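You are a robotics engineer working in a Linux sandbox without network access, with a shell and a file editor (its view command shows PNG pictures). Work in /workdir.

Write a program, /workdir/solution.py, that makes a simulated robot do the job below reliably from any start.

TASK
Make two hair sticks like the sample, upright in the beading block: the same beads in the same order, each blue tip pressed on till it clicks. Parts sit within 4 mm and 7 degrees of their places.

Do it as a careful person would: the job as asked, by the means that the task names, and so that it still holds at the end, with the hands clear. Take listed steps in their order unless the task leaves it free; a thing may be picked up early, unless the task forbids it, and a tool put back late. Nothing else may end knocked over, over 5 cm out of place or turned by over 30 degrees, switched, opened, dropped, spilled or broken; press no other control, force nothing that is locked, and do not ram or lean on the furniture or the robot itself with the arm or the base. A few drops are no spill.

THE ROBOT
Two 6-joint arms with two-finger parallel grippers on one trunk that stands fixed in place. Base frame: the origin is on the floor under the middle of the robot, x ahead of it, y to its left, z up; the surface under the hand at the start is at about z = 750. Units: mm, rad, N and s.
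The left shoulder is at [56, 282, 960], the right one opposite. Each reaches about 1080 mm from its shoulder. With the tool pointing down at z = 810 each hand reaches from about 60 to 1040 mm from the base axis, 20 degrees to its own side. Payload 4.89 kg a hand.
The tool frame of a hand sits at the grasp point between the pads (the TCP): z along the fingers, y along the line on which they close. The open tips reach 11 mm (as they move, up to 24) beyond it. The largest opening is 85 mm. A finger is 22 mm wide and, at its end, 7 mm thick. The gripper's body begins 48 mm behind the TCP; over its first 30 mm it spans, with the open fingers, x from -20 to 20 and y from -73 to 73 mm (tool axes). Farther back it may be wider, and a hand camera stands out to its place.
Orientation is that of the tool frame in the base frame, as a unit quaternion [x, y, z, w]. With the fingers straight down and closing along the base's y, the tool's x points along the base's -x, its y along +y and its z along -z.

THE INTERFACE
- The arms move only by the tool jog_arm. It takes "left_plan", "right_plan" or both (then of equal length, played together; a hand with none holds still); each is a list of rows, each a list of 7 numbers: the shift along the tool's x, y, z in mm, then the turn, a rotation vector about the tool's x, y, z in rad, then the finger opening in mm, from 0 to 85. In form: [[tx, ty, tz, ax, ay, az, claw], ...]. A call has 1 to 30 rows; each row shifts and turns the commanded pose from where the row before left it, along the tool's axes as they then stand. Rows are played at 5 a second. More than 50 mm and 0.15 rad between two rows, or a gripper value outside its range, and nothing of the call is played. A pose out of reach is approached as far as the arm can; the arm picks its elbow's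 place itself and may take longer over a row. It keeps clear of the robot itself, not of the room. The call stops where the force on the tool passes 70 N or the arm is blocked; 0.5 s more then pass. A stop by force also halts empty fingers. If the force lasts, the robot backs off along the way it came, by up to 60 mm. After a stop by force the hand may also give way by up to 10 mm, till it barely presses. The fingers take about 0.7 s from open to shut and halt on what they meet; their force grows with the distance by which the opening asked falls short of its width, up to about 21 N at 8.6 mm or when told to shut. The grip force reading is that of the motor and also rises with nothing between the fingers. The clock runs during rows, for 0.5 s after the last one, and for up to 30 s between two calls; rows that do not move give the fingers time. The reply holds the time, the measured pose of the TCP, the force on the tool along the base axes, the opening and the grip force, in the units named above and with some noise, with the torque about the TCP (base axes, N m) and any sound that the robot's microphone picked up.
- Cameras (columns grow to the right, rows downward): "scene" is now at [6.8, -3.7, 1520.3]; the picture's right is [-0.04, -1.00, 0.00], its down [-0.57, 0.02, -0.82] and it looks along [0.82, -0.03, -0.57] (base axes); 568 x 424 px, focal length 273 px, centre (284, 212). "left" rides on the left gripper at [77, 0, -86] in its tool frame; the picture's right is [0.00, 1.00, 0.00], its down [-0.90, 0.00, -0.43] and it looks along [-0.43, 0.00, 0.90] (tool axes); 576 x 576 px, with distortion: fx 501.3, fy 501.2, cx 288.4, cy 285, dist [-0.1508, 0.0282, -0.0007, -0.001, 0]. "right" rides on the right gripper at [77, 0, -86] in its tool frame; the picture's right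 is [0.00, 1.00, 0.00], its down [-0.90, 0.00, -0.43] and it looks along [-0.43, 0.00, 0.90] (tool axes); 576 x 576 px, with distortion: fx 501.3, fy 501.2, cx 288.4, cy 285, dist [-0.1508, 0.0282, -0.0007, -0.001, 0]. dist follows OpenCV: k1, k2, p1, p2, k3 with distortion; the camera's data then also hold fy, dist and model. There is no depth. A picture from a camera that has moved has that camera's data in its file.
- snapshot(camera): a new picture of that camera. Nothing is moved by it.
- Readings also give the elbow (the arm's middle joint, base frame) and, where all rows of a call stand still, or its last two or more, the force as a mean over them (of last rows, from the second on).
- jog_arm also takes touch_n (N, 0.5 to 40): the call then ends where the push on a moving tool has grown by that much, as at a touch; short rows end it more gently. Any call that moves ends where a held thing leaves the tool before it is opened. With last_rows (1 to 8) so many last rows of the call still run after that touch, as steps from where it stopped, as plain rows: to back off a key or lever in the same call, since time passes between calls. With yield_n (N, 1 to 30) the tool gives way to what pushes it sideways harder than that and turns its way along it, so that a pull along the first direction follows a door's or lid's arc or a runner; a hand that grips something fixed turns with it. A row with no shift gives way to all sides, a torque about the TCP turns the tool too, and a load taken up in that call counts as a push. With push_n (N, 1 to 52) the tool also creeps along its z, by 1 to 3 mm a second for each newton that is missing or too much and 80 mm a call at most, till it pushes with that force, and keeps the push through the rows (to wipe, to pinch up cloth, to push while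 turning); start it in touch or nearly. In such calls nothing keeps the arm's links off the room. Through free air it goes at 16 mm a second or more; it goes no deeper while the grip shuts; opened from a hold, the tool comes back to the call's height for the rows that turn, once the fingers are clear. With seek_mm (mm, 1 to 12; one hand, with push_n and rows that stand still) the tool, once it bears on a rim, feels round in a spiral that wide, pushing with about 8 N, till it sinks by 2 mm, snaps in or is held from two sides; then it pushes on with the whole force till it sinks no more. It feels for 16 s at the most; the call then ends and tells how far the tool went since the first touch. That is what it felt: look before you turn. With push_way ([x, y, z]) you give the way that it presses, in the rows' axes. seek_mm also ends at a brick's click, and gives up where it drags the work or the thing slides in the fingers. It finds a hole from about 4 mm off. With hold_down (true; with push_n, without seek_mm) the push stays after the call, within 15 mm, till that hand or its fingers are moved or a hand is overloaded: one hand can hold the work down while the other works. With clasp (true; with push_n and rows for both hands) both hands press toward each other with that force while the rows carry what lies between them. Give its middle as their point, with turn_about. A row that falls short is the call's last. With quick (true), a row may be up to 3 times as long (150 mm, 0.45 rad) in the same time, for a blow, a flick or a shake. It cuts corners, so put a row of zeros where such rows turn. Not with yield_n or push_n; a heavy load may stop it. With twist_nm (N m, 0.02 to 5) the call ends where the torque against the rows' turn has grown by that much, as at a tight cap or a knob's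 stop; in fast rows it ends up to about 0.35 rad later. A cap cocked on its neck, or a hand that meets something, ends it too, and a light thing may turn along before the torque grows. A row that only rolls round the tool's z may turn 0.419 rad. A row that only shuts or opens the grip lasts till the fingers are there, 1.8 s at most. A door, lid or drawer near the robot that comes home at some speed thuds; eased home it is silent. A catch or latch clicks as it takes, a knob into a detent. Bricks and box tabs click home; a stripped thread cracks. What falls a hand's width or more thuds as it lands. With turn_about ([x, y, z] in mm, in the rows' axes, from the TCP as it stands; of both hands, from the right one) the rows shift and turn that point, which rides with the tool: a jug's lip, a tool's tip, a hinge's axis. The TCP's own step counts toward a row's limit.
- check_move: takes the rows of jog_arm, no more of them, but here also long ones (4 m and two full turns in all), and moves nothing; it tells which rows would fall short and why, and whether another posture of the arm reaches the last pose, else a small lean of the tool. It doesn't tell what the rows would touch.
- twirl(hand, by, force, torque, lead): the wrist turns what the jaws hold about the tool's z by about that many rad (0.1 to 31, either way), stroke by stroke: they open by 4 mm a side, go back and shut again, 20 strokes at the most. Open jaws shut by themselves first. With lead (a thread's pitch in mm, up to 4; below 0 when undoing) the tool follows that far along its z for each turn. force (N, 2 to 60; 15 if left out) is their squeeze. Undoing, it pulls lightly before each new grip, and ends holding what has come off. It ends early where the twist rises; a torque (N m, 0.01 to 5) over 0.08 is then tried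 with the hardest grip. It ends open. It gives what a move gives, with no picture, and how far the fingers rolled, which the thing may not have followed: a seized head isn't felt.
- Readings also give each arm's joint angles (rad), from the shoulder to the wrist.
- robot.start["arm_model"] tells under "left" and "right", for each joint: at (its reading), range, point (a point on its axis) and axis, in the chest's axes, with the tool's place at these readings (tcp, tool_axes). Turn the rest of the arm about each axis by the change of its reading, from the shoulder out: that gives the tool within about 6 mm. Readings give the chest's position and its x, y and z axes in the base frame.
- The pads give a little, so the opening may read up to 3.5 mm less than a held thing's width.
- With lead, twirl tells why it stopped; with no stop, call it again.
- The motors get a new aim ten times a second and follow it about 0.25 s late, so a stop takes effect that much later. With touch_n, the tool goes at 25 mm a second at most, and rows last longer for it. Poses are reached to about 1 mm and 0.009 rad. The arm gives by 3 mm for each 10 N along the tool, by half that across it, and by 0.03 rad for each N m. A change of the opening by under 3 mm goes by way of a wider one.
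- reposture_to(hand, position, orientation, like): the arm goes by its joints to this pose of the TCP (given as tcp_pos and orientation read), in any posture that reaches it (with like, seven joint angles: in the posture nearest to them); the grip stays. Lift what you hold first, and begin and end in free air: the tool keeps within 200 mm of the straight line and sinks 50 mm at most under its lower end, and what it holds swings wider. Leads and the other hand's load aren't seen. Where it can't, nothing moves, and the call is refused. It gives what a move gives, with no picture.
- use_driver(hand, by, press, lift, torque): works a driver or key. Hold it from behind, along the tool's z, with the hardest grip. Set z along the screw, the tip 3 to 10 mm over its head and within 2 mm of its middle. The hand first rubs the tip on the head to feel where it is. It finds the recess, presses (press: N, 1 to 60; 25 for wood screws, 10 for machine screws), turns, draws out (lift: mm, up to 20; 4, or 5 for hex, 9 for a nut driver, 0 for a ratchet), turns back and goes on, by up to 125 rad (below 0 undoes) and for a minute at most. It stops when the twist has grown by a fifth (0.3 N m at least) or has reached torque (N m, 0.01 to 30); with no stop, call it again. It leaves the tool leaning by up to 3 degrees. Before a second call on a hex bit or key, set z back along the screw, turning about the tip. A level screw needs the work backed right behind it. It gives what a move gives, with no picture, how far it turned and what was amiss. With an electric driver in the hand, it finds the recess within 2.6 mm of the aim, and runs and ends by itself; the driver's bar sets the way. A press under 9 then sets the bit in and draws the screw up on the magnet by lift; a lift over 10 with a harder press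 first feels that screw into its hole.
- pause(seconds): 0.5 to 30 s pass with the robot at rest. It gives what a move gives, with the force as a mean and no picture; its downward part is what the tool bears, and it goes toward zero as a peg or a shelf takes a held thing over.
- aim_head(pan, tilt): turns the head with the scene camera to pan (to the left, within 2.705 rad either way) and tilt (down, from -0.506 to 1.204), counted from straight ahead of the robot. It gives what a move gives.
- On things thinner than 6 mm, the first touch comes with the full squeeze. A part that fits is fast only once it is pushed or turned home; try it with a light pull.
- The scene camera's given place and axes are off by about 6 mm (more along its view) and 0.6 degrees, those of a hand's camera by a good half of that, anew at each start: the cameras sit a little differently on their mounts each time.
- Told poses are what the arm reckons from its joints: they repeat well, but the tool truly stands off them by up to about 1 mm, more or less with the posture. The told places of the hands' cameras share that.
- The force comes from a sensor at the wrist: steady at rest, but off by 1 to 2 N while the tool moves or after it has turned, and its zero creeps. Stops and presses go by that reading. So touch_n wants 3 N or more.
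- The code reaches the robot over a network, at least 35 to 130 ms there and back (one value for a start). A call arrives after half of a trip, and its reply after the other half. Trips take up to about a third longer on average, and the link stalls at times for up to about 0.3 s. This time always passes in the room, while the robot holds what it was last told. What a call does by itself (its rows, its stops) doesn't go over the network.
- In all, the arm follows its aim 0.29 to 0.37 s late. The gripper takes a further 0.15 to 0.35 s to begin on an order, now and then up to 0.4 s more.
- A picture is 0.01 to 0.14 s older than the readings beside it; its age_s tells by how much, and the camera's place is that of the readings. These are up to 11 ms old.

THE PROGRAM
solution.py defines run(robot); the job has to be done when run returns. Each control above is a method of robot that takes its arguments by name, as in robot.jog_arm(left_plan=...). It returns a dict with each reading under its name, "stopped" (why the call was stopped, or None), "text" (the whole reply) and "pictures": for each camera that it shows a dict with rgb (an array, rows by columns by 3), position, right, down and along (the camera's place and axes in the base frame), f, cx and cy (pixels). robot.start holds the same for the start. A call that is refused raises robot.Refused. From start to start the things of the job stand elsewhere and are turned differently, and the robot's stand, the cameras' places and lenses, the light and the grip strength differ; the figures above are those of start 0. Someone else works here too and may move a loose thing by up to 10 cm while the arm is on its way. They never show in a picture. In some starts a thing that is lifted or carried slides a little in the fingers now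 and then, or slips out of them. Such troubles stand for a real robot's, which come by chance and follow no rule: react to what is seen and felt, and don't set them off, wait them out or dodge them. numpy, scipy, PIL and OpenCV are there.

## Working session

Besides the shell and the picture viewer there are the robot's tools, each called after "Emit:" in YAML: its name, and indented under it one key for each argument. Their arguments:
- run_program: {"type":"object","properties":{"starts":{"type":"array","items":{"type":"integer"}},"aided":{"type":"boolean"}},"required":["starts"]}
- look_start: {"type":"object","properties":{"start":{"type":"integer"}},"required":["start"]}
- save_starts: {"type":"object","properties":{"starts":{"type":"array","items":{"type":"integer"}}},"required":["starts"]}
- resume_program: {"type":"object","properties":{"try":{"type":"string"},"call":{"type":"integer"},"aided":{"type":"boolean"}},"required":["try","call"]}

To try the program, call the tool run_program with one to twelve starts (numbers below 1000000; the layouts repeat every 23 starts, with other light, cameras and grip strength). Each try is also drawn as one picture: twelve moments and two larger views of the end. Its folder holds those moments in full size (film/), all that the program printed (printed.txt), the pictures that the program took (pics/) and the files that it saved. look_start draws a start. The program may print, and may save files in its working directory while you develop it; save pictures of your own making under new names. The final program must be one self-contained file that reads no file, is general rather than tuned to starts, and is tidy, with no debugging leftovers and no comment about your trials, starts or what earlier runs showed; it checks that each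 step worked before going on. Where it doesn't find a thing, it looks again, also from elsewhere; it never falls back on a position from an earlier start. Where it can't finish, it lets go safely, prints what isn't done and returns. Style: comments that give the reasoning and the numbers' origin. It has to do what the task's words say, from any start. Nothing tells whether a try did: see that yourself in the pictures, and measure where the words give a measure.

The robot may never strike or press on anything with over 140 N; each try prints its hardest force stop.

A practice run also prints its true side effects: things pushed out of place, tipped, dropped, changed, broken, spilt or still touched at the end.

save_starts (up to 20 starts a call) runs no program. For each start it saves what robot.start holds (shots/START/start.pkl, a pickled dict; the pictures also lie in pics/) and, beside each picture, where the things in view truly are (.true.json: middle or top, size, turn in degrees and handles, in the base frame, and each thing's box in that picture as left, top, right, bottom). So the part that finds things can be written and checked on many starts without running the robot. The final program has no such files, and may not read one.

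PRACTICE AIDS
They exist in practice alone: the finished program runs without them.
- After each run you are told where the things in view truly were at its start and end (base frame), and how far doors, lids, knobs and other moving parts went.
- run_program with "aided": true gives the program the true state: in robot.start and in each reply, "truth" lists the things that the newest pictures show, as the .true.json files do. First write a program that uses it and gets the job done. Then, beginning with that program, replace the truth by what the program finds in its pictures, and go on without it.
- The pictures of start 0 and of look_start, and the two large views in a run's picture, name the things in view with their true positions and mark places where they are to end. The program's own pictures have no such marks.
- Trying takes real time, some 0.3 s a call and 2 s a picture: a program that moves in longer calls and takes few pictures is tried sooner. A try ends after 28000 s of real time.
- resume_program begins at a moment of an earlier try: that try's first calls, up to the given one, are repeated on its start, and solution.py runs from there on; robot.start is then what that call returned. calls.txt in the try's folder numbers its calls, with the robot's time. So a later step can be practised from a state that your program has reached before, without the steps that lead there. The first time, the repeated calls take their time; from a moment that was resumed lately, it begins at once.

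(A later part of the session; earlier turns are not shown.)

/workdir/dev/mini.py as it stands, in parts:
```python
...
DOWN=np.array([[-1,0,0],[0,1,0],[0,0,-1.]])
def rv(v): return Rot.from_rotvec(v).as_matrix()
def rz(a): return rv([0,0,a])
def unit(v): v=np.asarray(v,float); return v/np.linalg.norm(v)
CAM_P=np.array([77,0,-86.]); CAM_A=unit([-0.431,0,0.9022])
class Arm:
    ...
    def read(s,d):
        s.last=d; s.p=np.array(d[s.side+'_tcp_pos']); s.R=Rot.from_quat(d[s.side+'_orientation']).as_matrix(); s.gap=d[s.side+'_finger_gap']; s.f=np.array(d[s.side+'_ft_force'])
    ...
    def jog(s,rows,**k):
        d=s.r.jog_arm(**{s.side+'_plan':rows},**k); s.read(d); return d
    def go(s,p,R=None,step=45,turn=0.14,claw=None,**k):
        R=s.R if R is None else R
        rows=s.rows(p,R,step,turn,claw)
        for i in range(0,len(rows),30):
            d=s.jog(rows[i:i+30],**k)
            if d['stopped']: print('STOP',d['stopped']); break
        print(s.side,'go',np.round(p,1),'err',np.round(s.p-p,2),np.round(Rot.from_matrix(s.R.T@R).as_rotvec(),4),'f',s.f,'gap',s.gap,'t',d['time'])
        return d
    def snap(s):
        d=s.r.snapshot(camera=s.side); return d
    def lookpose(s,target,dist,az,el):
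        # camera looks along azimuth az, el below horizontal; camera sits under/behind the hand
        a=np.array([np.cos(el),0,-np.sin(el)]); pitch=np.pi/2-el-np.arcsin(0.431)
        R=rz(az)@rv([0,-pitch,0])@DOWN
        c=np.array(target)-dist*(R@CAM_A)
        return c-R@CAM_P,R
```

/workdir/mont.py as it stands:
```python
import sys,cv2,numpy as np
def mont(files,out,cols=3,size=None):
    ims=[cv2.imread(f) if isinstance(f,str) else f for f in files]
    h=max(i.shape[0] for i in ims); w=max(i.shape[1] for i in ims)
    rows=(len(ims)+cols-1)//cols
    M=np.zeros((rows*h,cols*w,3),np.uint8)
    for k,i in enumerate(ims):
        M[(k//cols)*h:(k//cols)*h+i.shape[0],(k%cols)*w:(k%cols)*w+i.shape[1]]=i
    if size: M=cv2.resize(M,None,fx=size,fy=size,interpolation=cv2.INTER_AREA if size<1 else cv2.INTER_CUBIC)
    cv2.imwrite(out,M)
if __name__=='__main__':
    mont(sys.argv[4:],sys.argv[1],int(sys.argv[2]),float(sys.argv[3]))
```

View /workdir/pics/a.png

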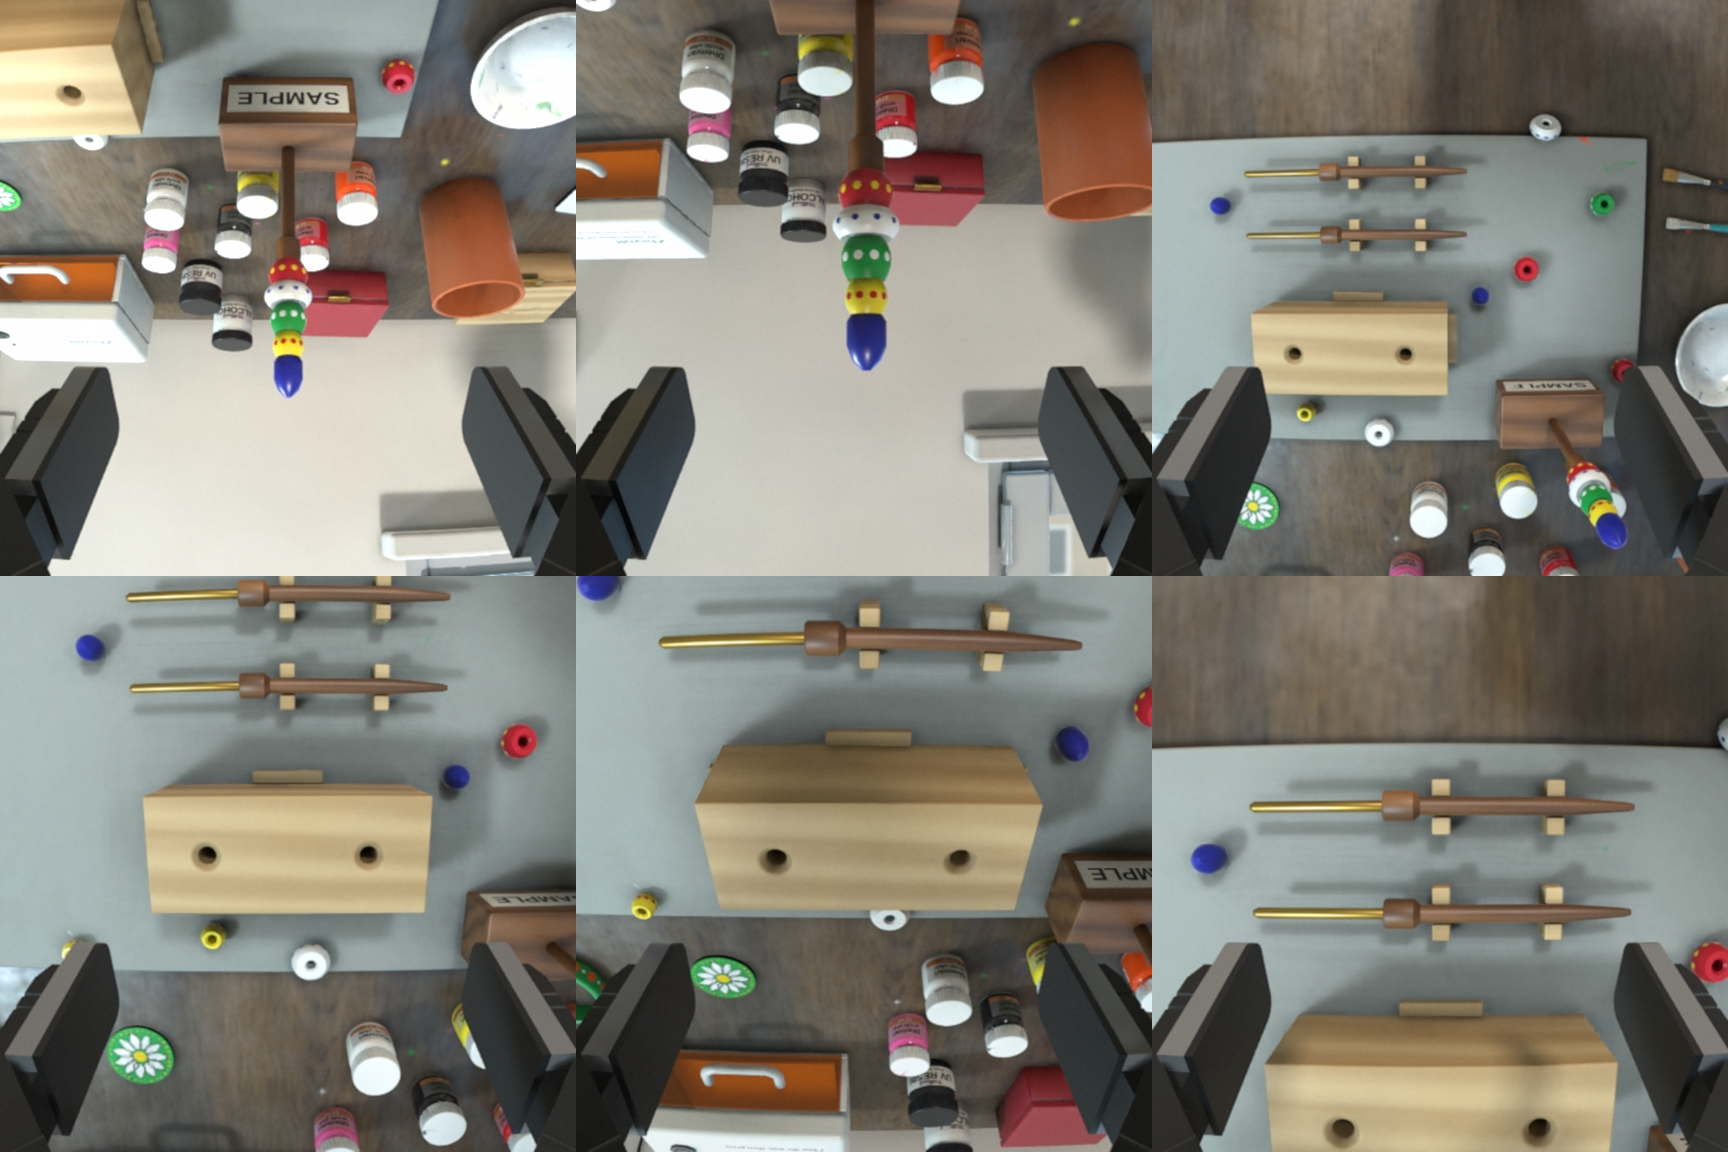

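View /workdir/pics/b.png

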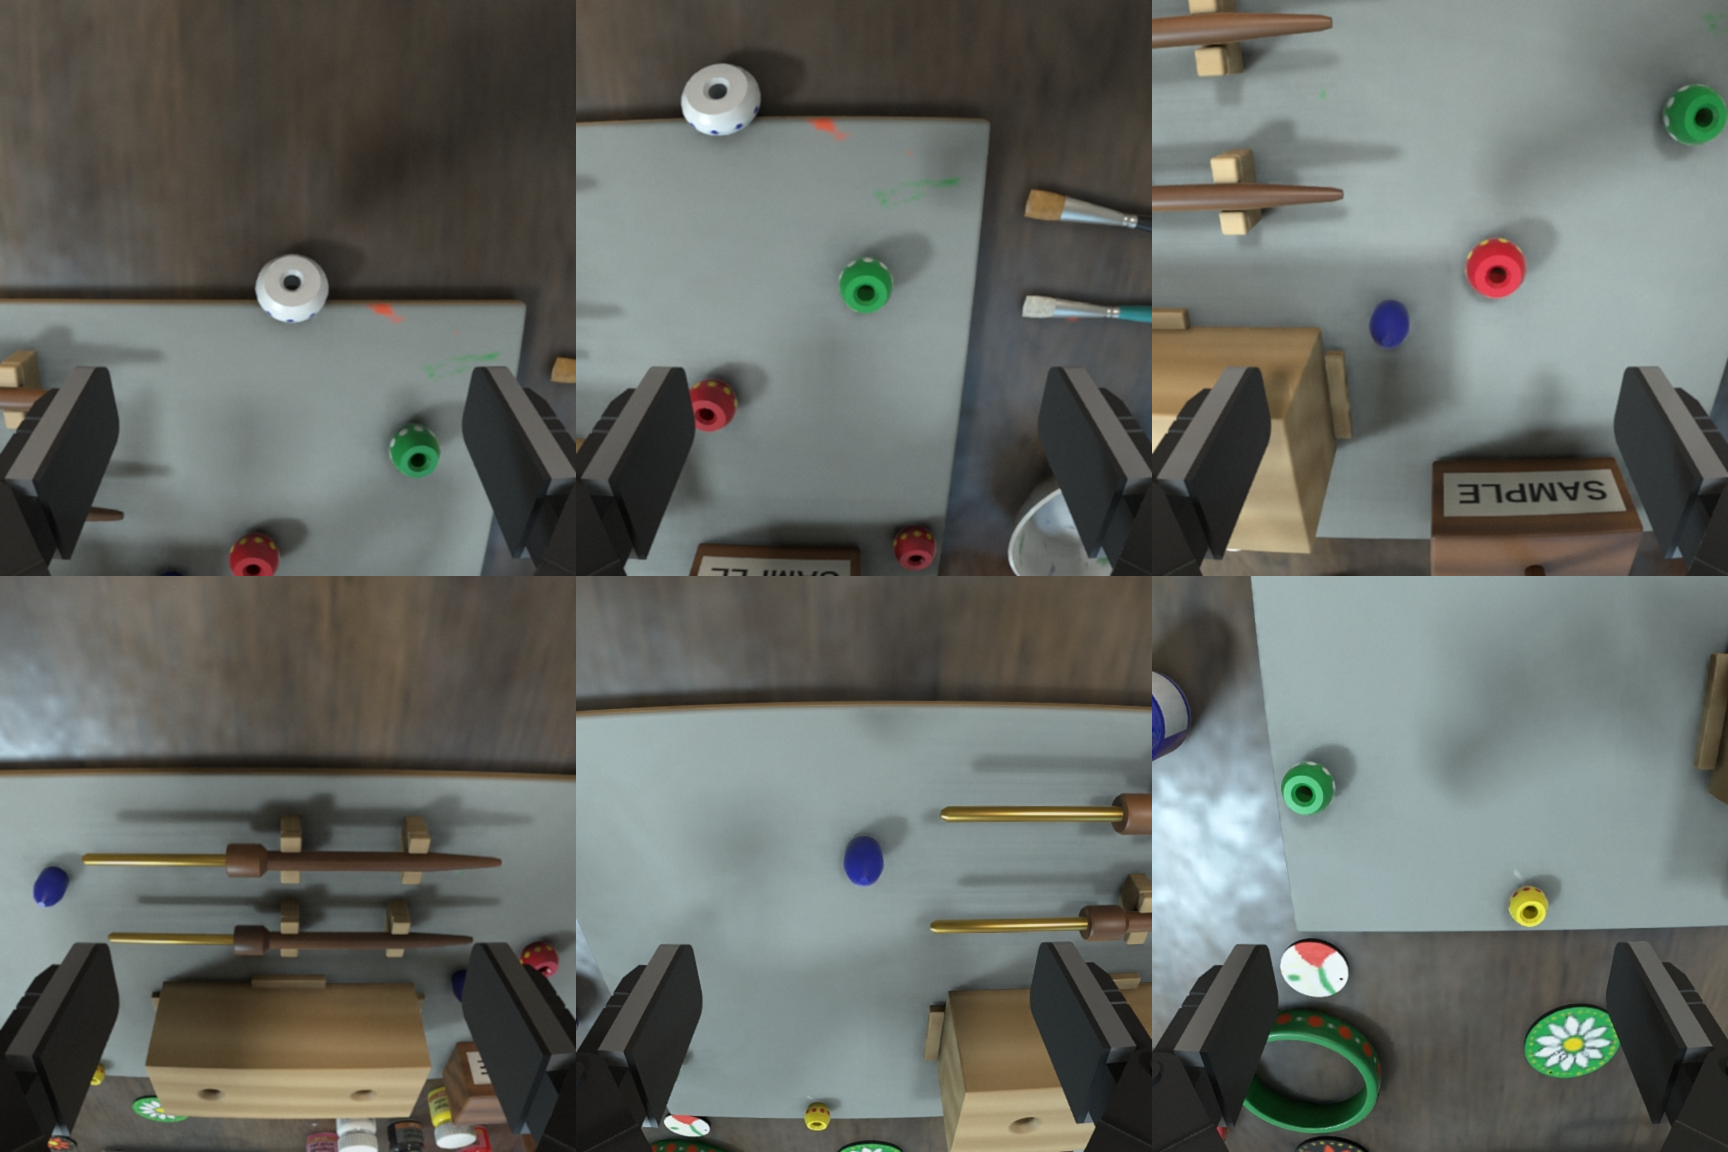

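```bash
cd /workdir; cat > dev/kin.py <<'E'
import numpy as np, pickle
from mini import *
def ik(s,p,R):
    S=np.array([60,s*420,960.]); z=R[:,2]; W=p-242*z-S
    r=np.hypot(*W[:2]); psi=np.arctan2(W[1],W[0])+s*np.arcsin(134/r)
    e=np.array([np.cos(psi),np.sin(psi),0]); n=np.array([-e[1],e[0],0])
    q5=np.arccos(-s*z@n); t0=unit(z-(z@n)*n); d5=np.cross(t0,n)
    w=W-100*d5; a,b=w@e,w[2]; L=np.hypot(a,b)
    q6=np.arctan2(np.cross(-d5,R[:,0])@(-s*z),-d5@R[:,0])
    if L>816: return None,L,q5,q6
    q3=np.arccos((L*L-425**2-392**2)/(2*425*392)); q2=np.arctan2(a,b)-np.arctan2(392*np.sin(q3),425+392*np.cos(q3))
    q4=q2+q3+np.pi/2-np.arctan2(d5@e,d5[2])
    return np.array([-s*psi,q2,q3,q4,q5,q6]),L,q5,q6
def pose(az,pitch): # camera on top for pitch>0
    return rz(az)@rv([0,-pitch,0])@rz(np.pi)@DOWN
if __name__=='__main__':
    for st in (0,1,7):
        d=pickle.load(open(f'../shots/{st}/start.pkl','rb'))
        for s,k in ((1,'left'),(-1,'right')):
            print(np.round(ik(s,np.array(d[k+'_tcp_pos']),Rot.from_quat(d[k+'_orientation']).as_matrix())[0],3),d[k+'_joint angles'])
    D=np.radians
    for s,p in ((1,[875,-90,950]),(-1,[925,190,950]),(-1,[875,190,950]),(1,[925,110,950]),(-1,[825,90,950]),(-1,[958,-21,765]),(-1,[945,17,765]),(1,[959,78,765]),(1,[1000,60,765]),(-1,[1000,60,765])):
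        print(s,p)
        for pit in (15,25,38,50,60):
            print('  ',pit,' '.join('%4d:%4.0f/%4.1f/%4.1f'%(az,*ik(s,np.array(p)-pose(D(az),D(pit))@[-6,0,19],pose(D(az),D(pit)))[1:]) for az in -s*np.array([-20,0,20,40,60,80,100])))
E
cd dev; python3 kin.py; cd ..; python3 mont.py pics/a.png 6 0.5 shots/{1,2,3,5,6,8,9,10,11,12,13,14,15,16,17,20,21,22}/pics/000_{left,right}.png
```

```text
[0.029 0.078 1.809 1.887 1.571 0.029] [0.03, 0.077, 0.0, 1.81, 1.887, 1.571, 0.03]
[0.323 0.163 1.501 1.666 1.57  0.323] [0.323, 0.164, 0.0, 1.499, 1.665, 1.569, 0.325]
[-0.264 -0.153  2.033  1.877  1.571 -0.264] [-0.265, -0.154, 0.0, 2.033, 1.878, 1.571, -0.265]
[0.345 0.188 1.474 1.664 1.57  0.347] [0.346, 0.188, 0.0, 1.473, 1.663, 1.571, 0.347]
[0.045 0.127 1.534 1.662 1.569 0.045] [0.044, 0.126, 0.0, 1.534, 1.662, 1.569, 0.044]
[0.014 0.073 1.574 1.647 1.571 0.014] [0.014, 0.073, 0.0, 1.573, 1.646, 1.571, 0.014]
1 [875, -90, 950]
   15   20: 847/ 1.8/-2.3    0: 832/ 1.7/-2.7  -20: 824/ 1.6/-3.1  -40: 823/ 1.5/ 2.9  -60: 830/ 1.4/ 2.5  -80: 844/ 1.3/ 2.1 -100: 864/ 1.3/ 1.8
   25   20: 820/ 1.9/-2.3    0: 795/ 1.8/-2.7  -20: 781/ 1.6/-3.1  -40: 779/ 1.4/ 2.9  -60: 790/ 1.3/ 2.5  -80: 814/ 1.2/ 2.1 -100: 847/ 1.1/ 1.7
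   38   20: 789/ 2.1/-2.4    0: 754/ 1.9/-2.7  -20: 733/ 1.6/-3.1  -40: 729/ 1.4/ 2.9  -60: 745/ 1.1/ 2.5  -80: 778/ 1.0/ 2.1 -100: 828/ 0.9/ 1.7
   50   20: 770/ 2.2/-2.4    0: 727/ 2.0/-2.8  -20: 700/ 1.6/-3.1  -40: 695/ 1.3/ 2.9  -60: 713/ 1.0/ 2.6  -80: 751/ 0.8/ 2.2 -100: 812/ 0.7/ 1.6
   60   20: 763/ 2.4/-2.5    0: 715/ 2.0/-2.9  -20: 684/ 1.7/-3.1  -40: 678/ 1.3/ 3.0  -60: 698/ 0.9/ 2.7  -80: 737/ 0.6/ 2.2 -100: 802/ 0.5/ 1.6
-1 [925, 190, 950]
   15  -20: 945/ 1.8/-2.3    0: 929/ 1.7/-2.6   20: 920/ 1.6/-3.0   40: 917/ 1.5/ 2.9   60: 923/ 1.4/ 2.6   80: 936/ 1.4/ 2.2  100: 955/ 1.3/ 1.8
   25  -20: 920/ 1.9/-2.3    0: 893/ 1.8/-2.6   20: 878/ 1.6/-3.0   40: 874/ 1.5/ 2.9   60: 883/ 1.3/ 2.6   80: 904/ 1.2/ 2.2  100: 936/ 1.1/ 1.8
   38  -20: 892/ 2.1/-2.3    0: 854/ 1.9/-2.7   20: 831/ 1.7/-3.0   40: 825/ 1.4/ 2.9   60: 837/ 1.2/ 2.6   80: 867/ 1.0/ 2.2  100: 913/ 0.9/ 1.8
   50  -20: 874/ 2.3/-2.4    0: 829/ 2.0/-2.7   20: 800/ 1.7/-3.0   40: 792/ 1.4/ 3.0   60: 806/ 1.1/ 2.7   80: 841/ 0.8/ 2.3  100: 895/ 0.7/ 1.8
   60  -20: 868/ 2.4/-2.5    0: 819/ 2.1/-2.8   20: 785/ 1.7/-3.1   40: 775/ 1.3/ 3.0   60: 792/ 1.0/ 2.7   80: 828/ 0.7/ 2.4  100: 883/ 0.5/ 1.8
-1 [875, 190, 950]
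   15  -20: 907/ 1.8/-2.3    0: 890/ 1.7/-2.6   20: 880/ 1.6/-3.0   40: 878/ 1.5/ 2.9   60: 883/ 1.4/ 2.6   80: 895/ 1.4/ 2.2  100: 914/ 1.3/ 1.9
   25  -20: 882/ 1.9/-2.2    0: 855/ 1.8/-2.6   20: 839/ 1.6/-3.0   40: 834/ 1.5/ 3.0   60: 842/ 1.3/ 2.6   80: 862/ 1.2/ 2.2  100: 894/ 1.1/ 1.8
   38  -20: 855/ 2.1/-2.3    0: 817/ 1.9/-2.6   20: 792/ 1.7/-3.0   40: 785/ 1.4/ 3.0   60: 795/ 1.2/ 2.6   80: 824/ 1.0/ 2.2  100: 869/ 0.9/ 1.8
   50  -20: 838/ 2.3/-2.3    0: 792/ 2.0/-2.7   20: 761/ 1.7/-3.0   40: 751/ 1.4/ 3.0   60: 764/ 1.1/ 2.7   80: 797/ 0.8/ 2.3  100: 850/ 0.7/ 1.8
   60  -20: 832/ 2.4/-2.4    0: 782/ 2.1/-2.8   20: 746/ 1.7/-3.0   40: 734/ 1.4/ 3.0   60: 749/ 1.0/ 2.8   80: 783/ 0.7/ 2.4  100: 838/ 0.5/ 1.8
1 [925, 110, 950]
   15   20: 796/ 1.7/-2.6    0: 785/ 1.6/-2.9  -20: 781/ 1.5/ 3.0  -40: 785/ 1.4/ 2.6  -60: 797/ 1.4/ 2.3  -80: 815/ 1.3/ 1.9 -100: 837/ 1.3/ 1.5
   25   20: 762/ 1.8/-2.6    0: 743/ 1.7/-2.9  -20: 736/ 1.5/ 3.0  -40: 743/ 1.3/ 2.6  -60: 762/ 1.2/ 2.2  -80: 792/ 1.2/ 1.9 -100: 831/ 1.1/ 1.5
   38   20: 724/ 2.0/-2.6    0: 697/ 1.7/-3.0  -20: 686/ 1.5/ 3.0  -40: 694/ 1.2/ 2.6  -60: 721/ 1.0/ 2.3  -80: 765/ 0.9/ 1.8 -100: 824/ 0.9/ 1.4
   50   20: 700/ 2.1/-2.7    0: 665/ 1.8/-3.0  -20: 651/ 1.4/ 3.0  -40: 660/ 1.1/ 2.7  -60: 691/ 0.8/ 2.3  -80: 744/ 0.7/ 1.8 -100: 820/ 0.7/ 1.3
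   60   20: 690/ 2.2/-2.7    0: 650/ 1.8/-3.0  -20: 633/ 1.4/ 3.0  -40: 644/ 1.0/ 2.8  -60: 677/ 0.7/ 2.4  -80: 730/ 0.5/ 1.8 -100: 821/ 0.6/ 1.1
-1 [825, 90, 950]
   15  -20: 808/ 1.8/-2.3    0: 792/ 1.7/-2.7   20: 783/ 1.6/-3.0   40: 782/ 1.5/ 2.9   60: 788/ 1.4/ 2.5   80: 802/ 1.3/ 2.1  100: 822/ 1.3/ 1.8
   25  -20: 781/ 1.9/-2.3    0: 755/ 1.8/-2.7   20: 740/ 1.6/-3.0   40: 737/ 1.4/ 2.9   60: 748/ 1.3/ 2.5   80: 771/ 1.2/ 2.1  100: 804/ 1.1/ 1.7
   38  -20: 752/ 2.1/-2.3    0: 715/ 1.9/-2.7   20: 692/ 1.6/-3.1   40: 687/ 1.4/ 2.9   60: 701/ 1.2/ 2.5   80: 733/ 1.0/ 2.1  100: 782/ 0.9/ 1.7
   50  -20: 733/ 2.3/-2.4    0: 688/ 2.0/-2.8   20: 659/ 1.7/-3.1   40: 652/ 1.3/ 2.9   60: 668/ 1.0/ 2.6   80: 705/ 0.8/ 2.2  100: 765/ 0.7/ 1.6
   60  -20: 726/ 2.4/-2.5    0: 677/ 2.1/-2.8   20: 643/ 1.7/-3.1   40: 634/ 1.3/ 3.0   60: 652/ 0.9/ 2.7   80: 690/ 0.6/ 2.2  100: 754/ 0.5/ 1.6
-1 [958, -21, 765]
   15  -20: 833/ 1.7/-2.5    0: 821/ 1.6/-2.9   20: 815/ 1.6/ 3.1   40: 817/ 1.5/ 2.7   60: 826/ 1.4/ 2.3   80: 842/ 1.3/ 2.0  100: 862/ 1.3/ 1.6
   25  -20: 806/ 1.8/-2.5    0: 786/ 1.7/-2.9   20: 777/ 1.5/ 3.1   40: 780/ 1.4/ 2.7   60: 795/ 1.2/ 2.3   80: 820/ 1.2/ 2.0  100: 855/ 1.1/ 1.6
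   38  -20: 781/ 2.0/-2.5    0: 753/ 1.8/-2.9   20: 739/ 1.5/ 3.1   40: 742/ 1.3/ 2.7   60: 762/ 1.1/ 2.4   80: 797/ 0.9/ 1.9  100: 848/ 0.9/ 1.5
   50  -20: 771/ 2.1/-2.6    0: 736/ 1.8/-2.9   20: 718/ 1.5/ 3.1   40: 721/ 1.2/ 2.8   60: 744/ 0.9/ 2.4   80: 784/ 0.7/ 2.0  100: 846/ 0.7/ 1.4
   60  -20: 774/ 2.2/-2.7    0: 734/ 1.9/-3.0   20: 713/ 1.5/ 3.1   40: 718/ 1.1/ 2.9   60: 743/ 0.8/ 2.5   80: 780/ 0.6/ 2.0  100: 847/ 0.5/ 1.3
-1 [945, 17, 765]
   15  -20: 839/ 1.7/-2.4    0: 826/ 1.7/-2.8   20: 820/ 1.6/ 3.1   40: 821/ 1.5/ 2.8   60: 829/ 1.4/ 2.4   80: 844/ 1.3/ 2.0  100: 864/ 1.3/ 1.7
   25  -20: 813/ 1.9/-2.4    0: 792/ 1.7/-2.8   20: 782/ 1.6/ 3.1   40: 783/ 1.4/ 2.8   60: 797/ 1.3/ 2.4   80: 821/ 1.2/ 2.0  100: 855/ 1.1/ 1.6
   38  -20: 789/ 2.0/-2.5    0: 760/ 1.8/-2.8   20: 744/ 1.6/ 3.1   40: 745/ 1.3/ 2.8   60: 763/ 1.1/ 2.4   80: 797/ 1.0/ 2.0  100: 846/ 0.9/ 1.6
   50  -20: 780/ 2.2/-2.5    0: 744/ 1.9/-2.9   20: 724/ 1.5/ 3.1   40: 724/ 1.2/ 2.8   60: 745/ 0.9/ 2.5   80: 783/ 0.8/ 2.0  100: 842/ 0.7/ 1.5
   60  -20: 784/ 2.3/-2.6    0: 743/ 1.9/-2.9   20: 719/ 1.5/ 3.1   40: 720/ 1.2/ 2.9   60: 743/ 0.8/ 2.6   80: 779/ 0.6/ 2.1  100: 842/ 0.5/ 1.4
1 [959, 78, 765]
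   15   20: 809/ 1.7/-2.5    0: 798/ 1.6/-2.9  -20: 794/ 1.5/ 3.0  -40: 797/ 1.4/ 2.7  -60: 807/ 1.4/ 2.3  -80: 824/ 1.3/ 1.9 -100: 845/ 1.3/ 1.6
   25   20: 781/ 1.8/-2.5    0: 763/ 1.7/-2.9  -20: 756/ 1.5/ 3.0  -40: 760/ 1.4/ 2.7  -60: 777/ 1.2/ 2.3  -80: 804/ 1.2/ 1.9 -100: 840/ 1.1/ 1.5
   38   20: 755/ 2.0/-2.6    0: 729/ 1.7/-2.9  -20: 717/ 1.5/ 3.0  -40: 723/ 1.2/ 2.7  -60: 745/ 1.0/ 2.3  -80: 784/ 0.9/ 1.9 -100: 836/ 0.9/ 1.4
   50   20: 744/ 2.1/-2.6    0: 711/ 1.8/-3.0  -20: 696/ 1.5/ 3.0  -40: 703/ 1.1/ 2.7  -60: 728/ 0.9/ 2.4  -80: 771/ 0.7/ 1.9 -100: 837/ 0.7/ 1.3
   60   20: 747/ 2.2/-2.7    0: 709/ 1.8/-3.0  -20: 692/ 1.4/ 3.1  -40: 700/ 1.1/ 2.8  -60: 727/ 0.7/ 2.4  -80: 767/ 0.5/ 1.9 -100: 841/ 0.6/ 1.2
1 [1000, 60, 765]
   15   20: 855/ 1.7/-2.5    0: 844/ 1.6/-2.9  -20: 839/ 1.5/ 3.0  -40: 842/ 1.4/ 2.7  -60: 852/ 1.4/ 2.3  -80: 869/ 1.3/ 1.9 -100: 890/ 1.3/ 1.6
   25   20: 827/ 1.8/-2.5    0: 808/ 1.7/-2.9  -20: 801/ 1.5/ 3.0  -40: 805/ 1.4/ 2.7  -60: 822/ 1.2/ 2.3  -80: 849/ 1.2/ 1.9 -100: 884/ 1.1/ 1.5
   38   20: 800/ 2.0/-2.6    0: 774/ 1.7/-2.9  -20: 762/ 1.5/ 3.0  -40: 768/ 1.2/ 2.7  -60: 790/ 1.0/ 2.3  -80: 828/ 0.9/ 1.9 -100: 880/ 0.9/ 1.4
   50   20: 789/ 2.1/-2.6    0: 756/ 1.8/-3.0  -20: 741/ 1.5/ 3.0  -40: 748/ 1.1/ 2.7  -60: 773/ 0.9/ 2.4  -80: 816/ 0.7/ 1.9 -100: 881/ 0.7/ 1.4
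   60   20: 791/ 2.2/-2.7    0: 753/ 1.8/-3.0  -20: 736/ 1.4/ 3.1  -40: 744/ 1.1/ 2.8  -60: 772/ 0.7/ 2.5  -80: 812/ 0.6/ 1.9 -100: 884/ 0.5/ 1.2
-1 [1000, 60, 765]
   15  -20: 908/ 1.7/-2.4    0: 895/ 1.7/-2.8   20: 889/ 1.6/ 3.1   40: 890/ 1.5/ 2.8   60: 898/ 1.4/ 2.4   80: 913/ 1.3/ 2.1  100: 932/ 1.3/ 1.7
   25  -20: 883/ 1.9/-2.4    0: 862/ 1.7/-2.8   20: 851/ 1.6/ 3.1   40: 852/ 1.4/ 2.8   60: 865/ 1.3/ 2.4   80: 889/ 1.2/ 2.0  100: 922/ 1.1/ 1.6
   38  -20: 859/ 2.0/-2.5    0: 829/ 1.8/-2.8   20: 813/ 1.6/ 3.1   40: 814/ 1.3/ 2.8   60: 831/ 1.1/ 2.4   80: 864/ 1.0/ 2.0  100: 912/ 0.9/ 1.6
   50  -20: 850/ 2.2/-2.5    0: 813/ 1.9/-2.9   20: 793/ 1.6/ 3.1   40: 793/ 1.2/ 2.9   60: 813/ 1.0/ 2.5   80: 850/ 0.8/ 2.1  100: 907/ 0.7/ 1.5
   60  -20: 853/ 2.3/-2.6    0: 811/ 1.9/-2.9   20: 787/ 1.6/ 3.1   40: 788/ 1.2/ 2.9   60: 811/ 0.8/ 2.6   80: 847/ 0.6/ 2.1  100: 906/ 0.5/ 1.5
```

View /workdir/pics/a.png

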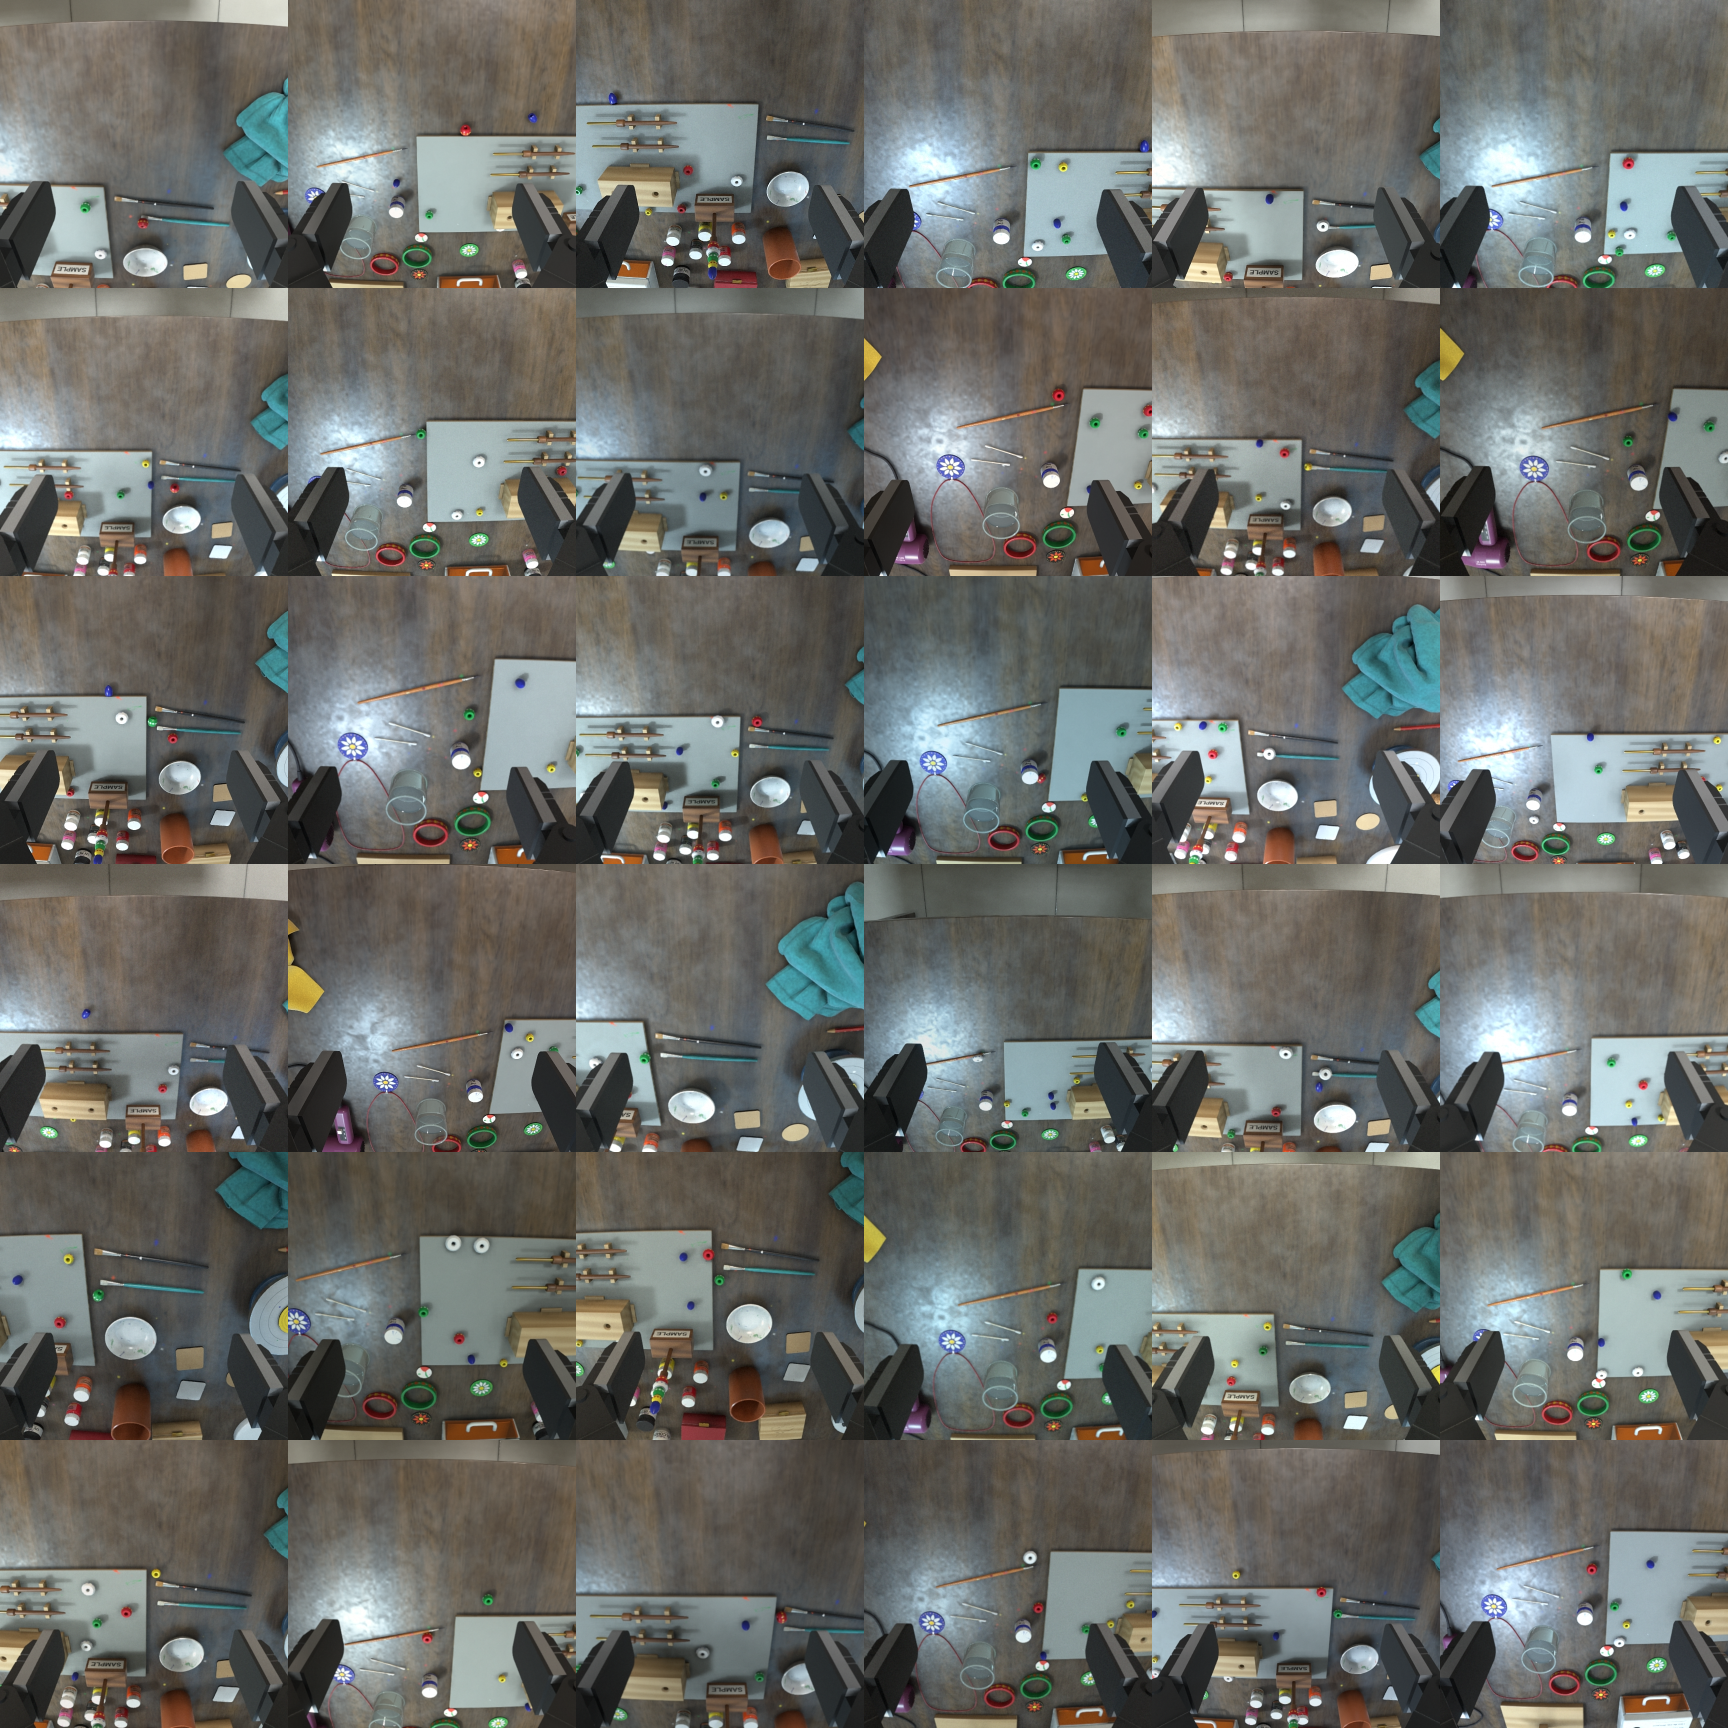

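```bash
cd /workdir; cat > dev/mini2.py <<'E'
def q6of(s,p,R):
    S=np.array([60,s*420,960.]); z=R[:,2]; W=p-242*z-S
    r=np.hypot(*W[:2]); psi=np.arctan2(W[1],W[0])+s*np.arcsin(134/r)
    n=np.array([-np.sin(psi),np.cos(psi),0]); d5=np.cross(unit(z-(z@n)*n),n)
    return np.arctan2(np.cross(-d5,R[:,0])@(-s*z),-d5@R[:,0])
def travel(A,p,R,claw=None):
    s=1 if A.side=='left' else -1; p=np.array(p,float)
    if claw is not None: A.claw=claw
    q0,q1=q6of(s,A.p,A.R),q6of(s,p,R); z0,z1=A.R[:,2],R[:,2]
    n=int(max(2,np.ceil(np.linalg.norm(p-A.p)/40),np.ceil((abs(q1-q0)+np.arccos(np.clip(z0@z1,-1,1))+np.linalg.norm(p-A.p)/600)/0.13)))
    rows=[];pc,Rc=A.p,A.R
    for i in range(1,n+1):
        t=i/n; pi=A.p+(p-A.p)*t; z=unit(z0+(z1-z0)*t); x=unit(Rc[:,0]-(Rc[:,0]@z)*z); Ri=np.c_[x,np.cross(z,x),z]
        Ri=Ri@rz(-s*(q0+(q1-q0)*t-q6of(s,pi,Ri)))
        rows.append([*map(float,Rc.T@(pi-pc)),*map(float,Rot.from_matrix(Rc.T@Ri).as_rotvec()),float(A.claw)]); pc,Rc=pi,Ri
    for i in range(0,n,30):
        d=A.jog(rows[i:i+30])
        if d['stopped']: print('STOP',d['stopped']); break
    print(A.side,'travel',np.round(p,1),'q6',round(q0,2),round(q1,2),'err',np.round(A.p-p,2),np.round(Rot.from_matrix(A.R.T@R).as_rotvec(),4))
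    A.go(p,R)
D=np.radians
def pose(az,pitch): return rz(D(az))@rv([0,-D(pitch),0])@rz(np.pi)@DOWN
def under(az,pitch): return rz(D(az))@rv([0,-D(pitch),0])@DOWN
def extra(d): return [l for l in d['text'].split('\n') if not l.startswith(('left_','right_','chest','head','time','left joints','right joints'))]
def tr(d,*names): return [(t['name'],t['centre'],t['tilt'],t['foot_top_z']) for t in d['truth'] if any(n in t['name'] for n in names)]
E
cat dev/mini.py dev/mini2.py > solution.py; cat >> solution.py <<'E'
def run(robot):
    L=Arm(robot,'left'); A=Arm(robot,'right')
    A.go([560,-200,900],DOWN)
    for i in range(5):
        A.jog([[0,0,0,0,0,0,85]]); print('zero',A.p,A.last['right_orientation'])
    for i in range(6):
        A.jog([[0.3,0,0,0,0,0,85]]); print('x.3',A.p,A.last['right_orientation'])
    for i in range(6):
        A.jog([[0,0.3,0,0,0,0,85]]); print('y.3',A.p,A.last['right_orientation'])
    A.go([600,-230,880],DOWN)
    for i in range(3):
        A.read(robot.pause(seconds=0.5)); print('pause',A.p,A.f)
    for R,name in ((DOWN,'down'),(pose(0,38),'38'),(pose(0,60),'60')):
        travel(A,np.array([720,-130,830]),R,claw=20)
        low=min((R@[x,0,24.3])[2] for x in(-11,11))
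        A.go([720,-130,758-low+4],R)
        d=A.go(A.p-[0,0,9],R,step=0.5,touch_n=3); print(name,'corner z',A.p[2]+low,extra(d))
        for i in range(4):
            A.read(robot.pause(seconds=0.5)); print('  corner z',round(A.p[2]+low,2),A.f)
            A.jog([[*map(float,A.R.T@[0,0,0.5]),0,0,0,20]])
        A.snap()
        A.go([720,-130,850],R)
    # hand shape
    travel(A,[600,-200,1000],DOWN,claw=85)
    L.go([600,150,900],DOWN,claw=20)
    p,R=A.lookpose([580,150,980],330,D(90),D(0)); 
    R=pose(80,80); p=np.array([540,-170,1040])-R@CAM_P
    travel(A,p,R); A.snap(); L.snap(); print('L',L.p,L.R)
    L.go([600,150,900],rz(D(80))@DOWN); A.snap(); print('L',L.p,L.R)
    L.jog([[0,0,0,0,0,0,40]]); A.snap(); L.snap()
    L.jog([[0,0,0,0,0,0,0]]); A.snap(); L.snap()
E
```

```text
(no output)
```

Emit:
run_program:
  starts: [0]
  aided: true

```text
start 0: the program ran to its end; ended at 101 s after 80 calls; force stops 0; side effects: none; picture: runs/006_start0/film.png
truly, at the start (base frame, mm): hair stick middle [695.0, 50.0, 774.0], turned 0.0 degrees; barrel bead middle [769.0, 182.0, 765.0], turned 97.0 degrees; disc bead middle [659.0, 196.0, 759.0], turned 74.0 degrees; round bead middle [718.0, 241.0, 765.0], turned -4.0 degrees; hair stick middle [742.0, 50.0, 774.0], turned 0.0 degrees; barrel bead middle [853.0, 265.0, 765.0], turned -75.0 degrees; disc bead middle [905.0, 64.0, 763.0], turned -78.0 degrees; round bead middle [851.0, -165.0, 765.0], turned -13.0 degrees; small bead middle [899.0, -86.0, 764.0], turned -134.0 degrees; pointed tip middle [790.0, 146.0, 767.0], turned 167.0 degrees; pointed tip middle [718.0, -58.0, 767.0], turned -176.0 degrees; flat paint brush middle [705.0, 385.0, 754.0], turned -98.0 degrees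; resin brush middle [738.0, 385.0, 753.0], turned -94.0 degrees; mixing dish middle [840.0, 350.0, 763.0], turned -60.0 degrees; painted t-shirt middle [553.0, 589.0, 782.0], its own corners (two of the hem, then the upper outer ends) [[474.0, 585.0, 751.0], [546.0, 593.0, 751.0], [602.0, 491.0, 751.0], [498.0, 666.0, 751.0]], the middle of its top edge [637.0, 567.0, 755.0], 20% lying open; sample middle [882.0, 200.0, 852.0], turned -90.0 degrees
truly, at the end (base frame, mm): hair stick middle [695.0, 50.0, 774.0], turned 0.0 degrees; barrel bead middle [769.0, 182.0, 765.0], turned 97.0 degrees; disc bead middle [659.0, 196.0, 759.0], turned 73.0 degrees; round bead middle [718.0, 241.0, 765.0], turned -4.0 degrees; hair stick middle [742.0, 50.0, 774.0], turned 0.0 degrees; barrel bead middle [853.0, 265.0, 765.0], turned -75.0 degrees; pointed tip middle [790.0, 146.0, 767.0], turned 167.0 degrees; small project board middle [790.0, 50.0, 762.0], turned -90.0 degrees; beading block middle [825.0, 50.0, 784.0], turned -90.0 degrees; flat paint brush middle [705.0, 385.0, 754.0], turned -98.0 degrees; sample middle [882.0, 200.0, 852.0], turned -90.0 degrees; resin brush middle [738.0, 385.0, 753.0], turned -94.0 degrees; blue paint jar lid middle [825.0, -225.0, 785.0], turned -80.0 degrees; mixing dish middle [840.0, 350.0, 763.0], turned -60.0 degrees; white paint jar lid middle [972.0, 105.0, 785.0], turned -98.0 degrees; orange paint jar lid middle [964.0, 253.0, 785.0], turned -124.0 degrees
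5.4] [-0.0006  0.0033 -0.0044] f [0.8 0.  0.8] gap 20.0 t 49.9
38 corner z 757.8790624587743 ["stopped in row 13 (right hand): the force on the tool changed by as much as was asked; the commanded pose now lies on the row's line, as far along as the tool got"]
  corner z 757.98 [ 0.6 -0.1  0.2]
  corner z 757.98 [ 0.2 -0.1  0.2]
  corner z 758.98 [ 0.3  0.1 -0.7]
  corner z 758.88 [ 0.5 -0.2 -0.7]
right go [ 720 -130  850] err [-0.3  0.6 -0.2] [-0.0006 -0.003  -0.0044] f [-0.4  0.  -0.8] gap 20.0 t 59.0
right travel [ 720. -130.  830.] q6 -2.91 -2.98 err [ 0.1 -0.3  0.1] [-0.0067  0.0017  0.0077]
right go [ 720. -130.  830.] err [0.  0.  0.3] [ 0.0055 -0.     -0.0015] f [-0.8 -1.  -0.4] gap 20.0 t 61.5
right go [ 720.  -130.   783.7] err [0.1  0.1  0.12] [-0.001  -0.      0.0017] f [-0.1 -1.3 -0.6] gap 20.0 t 62.7
STOP stopped in row 15 (right hand): the arm was blocked (forearm on something outside); the commanded pose is now the measured one
right go [ 720.1 -129.9  774.8] err [ 1.2  0.4 22.6] [-0.0017 -0.009  -0.001 ] f [ 0.2 -0.2 -0.2] gap 20.0 t 66.9
60 corner z 775.7237205583712 ['the right forearm leant on something, up to 78 N', 'hardest press of base, trunk or arm so far: 78 N', 'stops so far: 1', 'stopped in row 15 (right hand): the arm was blocked (forearm on something outside); the commanded pose is now the measured one']
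  corner z 775.82 [ 0.1 -0.2 -0.7]
  corner z 775.82 [ 0.2 -0.1 -0.8]
  corner z 776.72 [ 0.1 -0.4 -0.3]
  corner z 776.72 [ 0.3 -0.5 -0.4]
right go [ 720 -130  850] err [ 0.1 -0.4 -0.5] [-0.0017 -0.0018 -0.001 ] f [-0.3 -0.2 -0.4] gap 20.0 t 76.1
right travel [ 600. -200. 1000.] q6 -2.98 0.15 err [0.5 0.6 1.1] [-0.002 -0.004  0.002]
right go [ 600. -200. 1000.] err [-0.4  0.5  0.3] [-0.002 -0.004  0.004] f [ 4.   0.8 -2.7] gap 85.1 t 85.5
left go [600 150 900] err [-0.2  0.2 -0.2] [0.002 0.    0.002] f [-0.1  0.9 -0.8] gap 19.5 t 87.7
right travel [552.4 -99.8 949.2] q6 0.15 1.93 err [ 1.11  0.06 -0.44] [0.0136 0.0032 0.0013]
right go [552.4 -99.8 949.2] err [-0.09  0.06 -0.54] [-0.0095 -0.0079  0.0034] f [ 7.   2.6 -4. ] gap 85.1 t 94.8
L [599.8 150.2 899.8] [[-9.999980e-01 -1.999996e-03 -1.999996e-06]
 [-1.999996e-03  9.999960e-01  1.999996e-03]
 [-1.999996e-06  1.999996e-03 -9.999980e-01]]
left go [600 150 900] err [-0.2  0.2 -0.2] [0.0015 0.0013 0.0032] f [0.5 3.5 2.9] gap 19.5 t 97.7
L [599.8 150.2 899.8] [[-0.17049648 -0.98535744 -0.00128805]
 [-0.98535744  0.17049448  0.00153006]
 [-0.00128805  0.00153006 -0.999998  ]]
```

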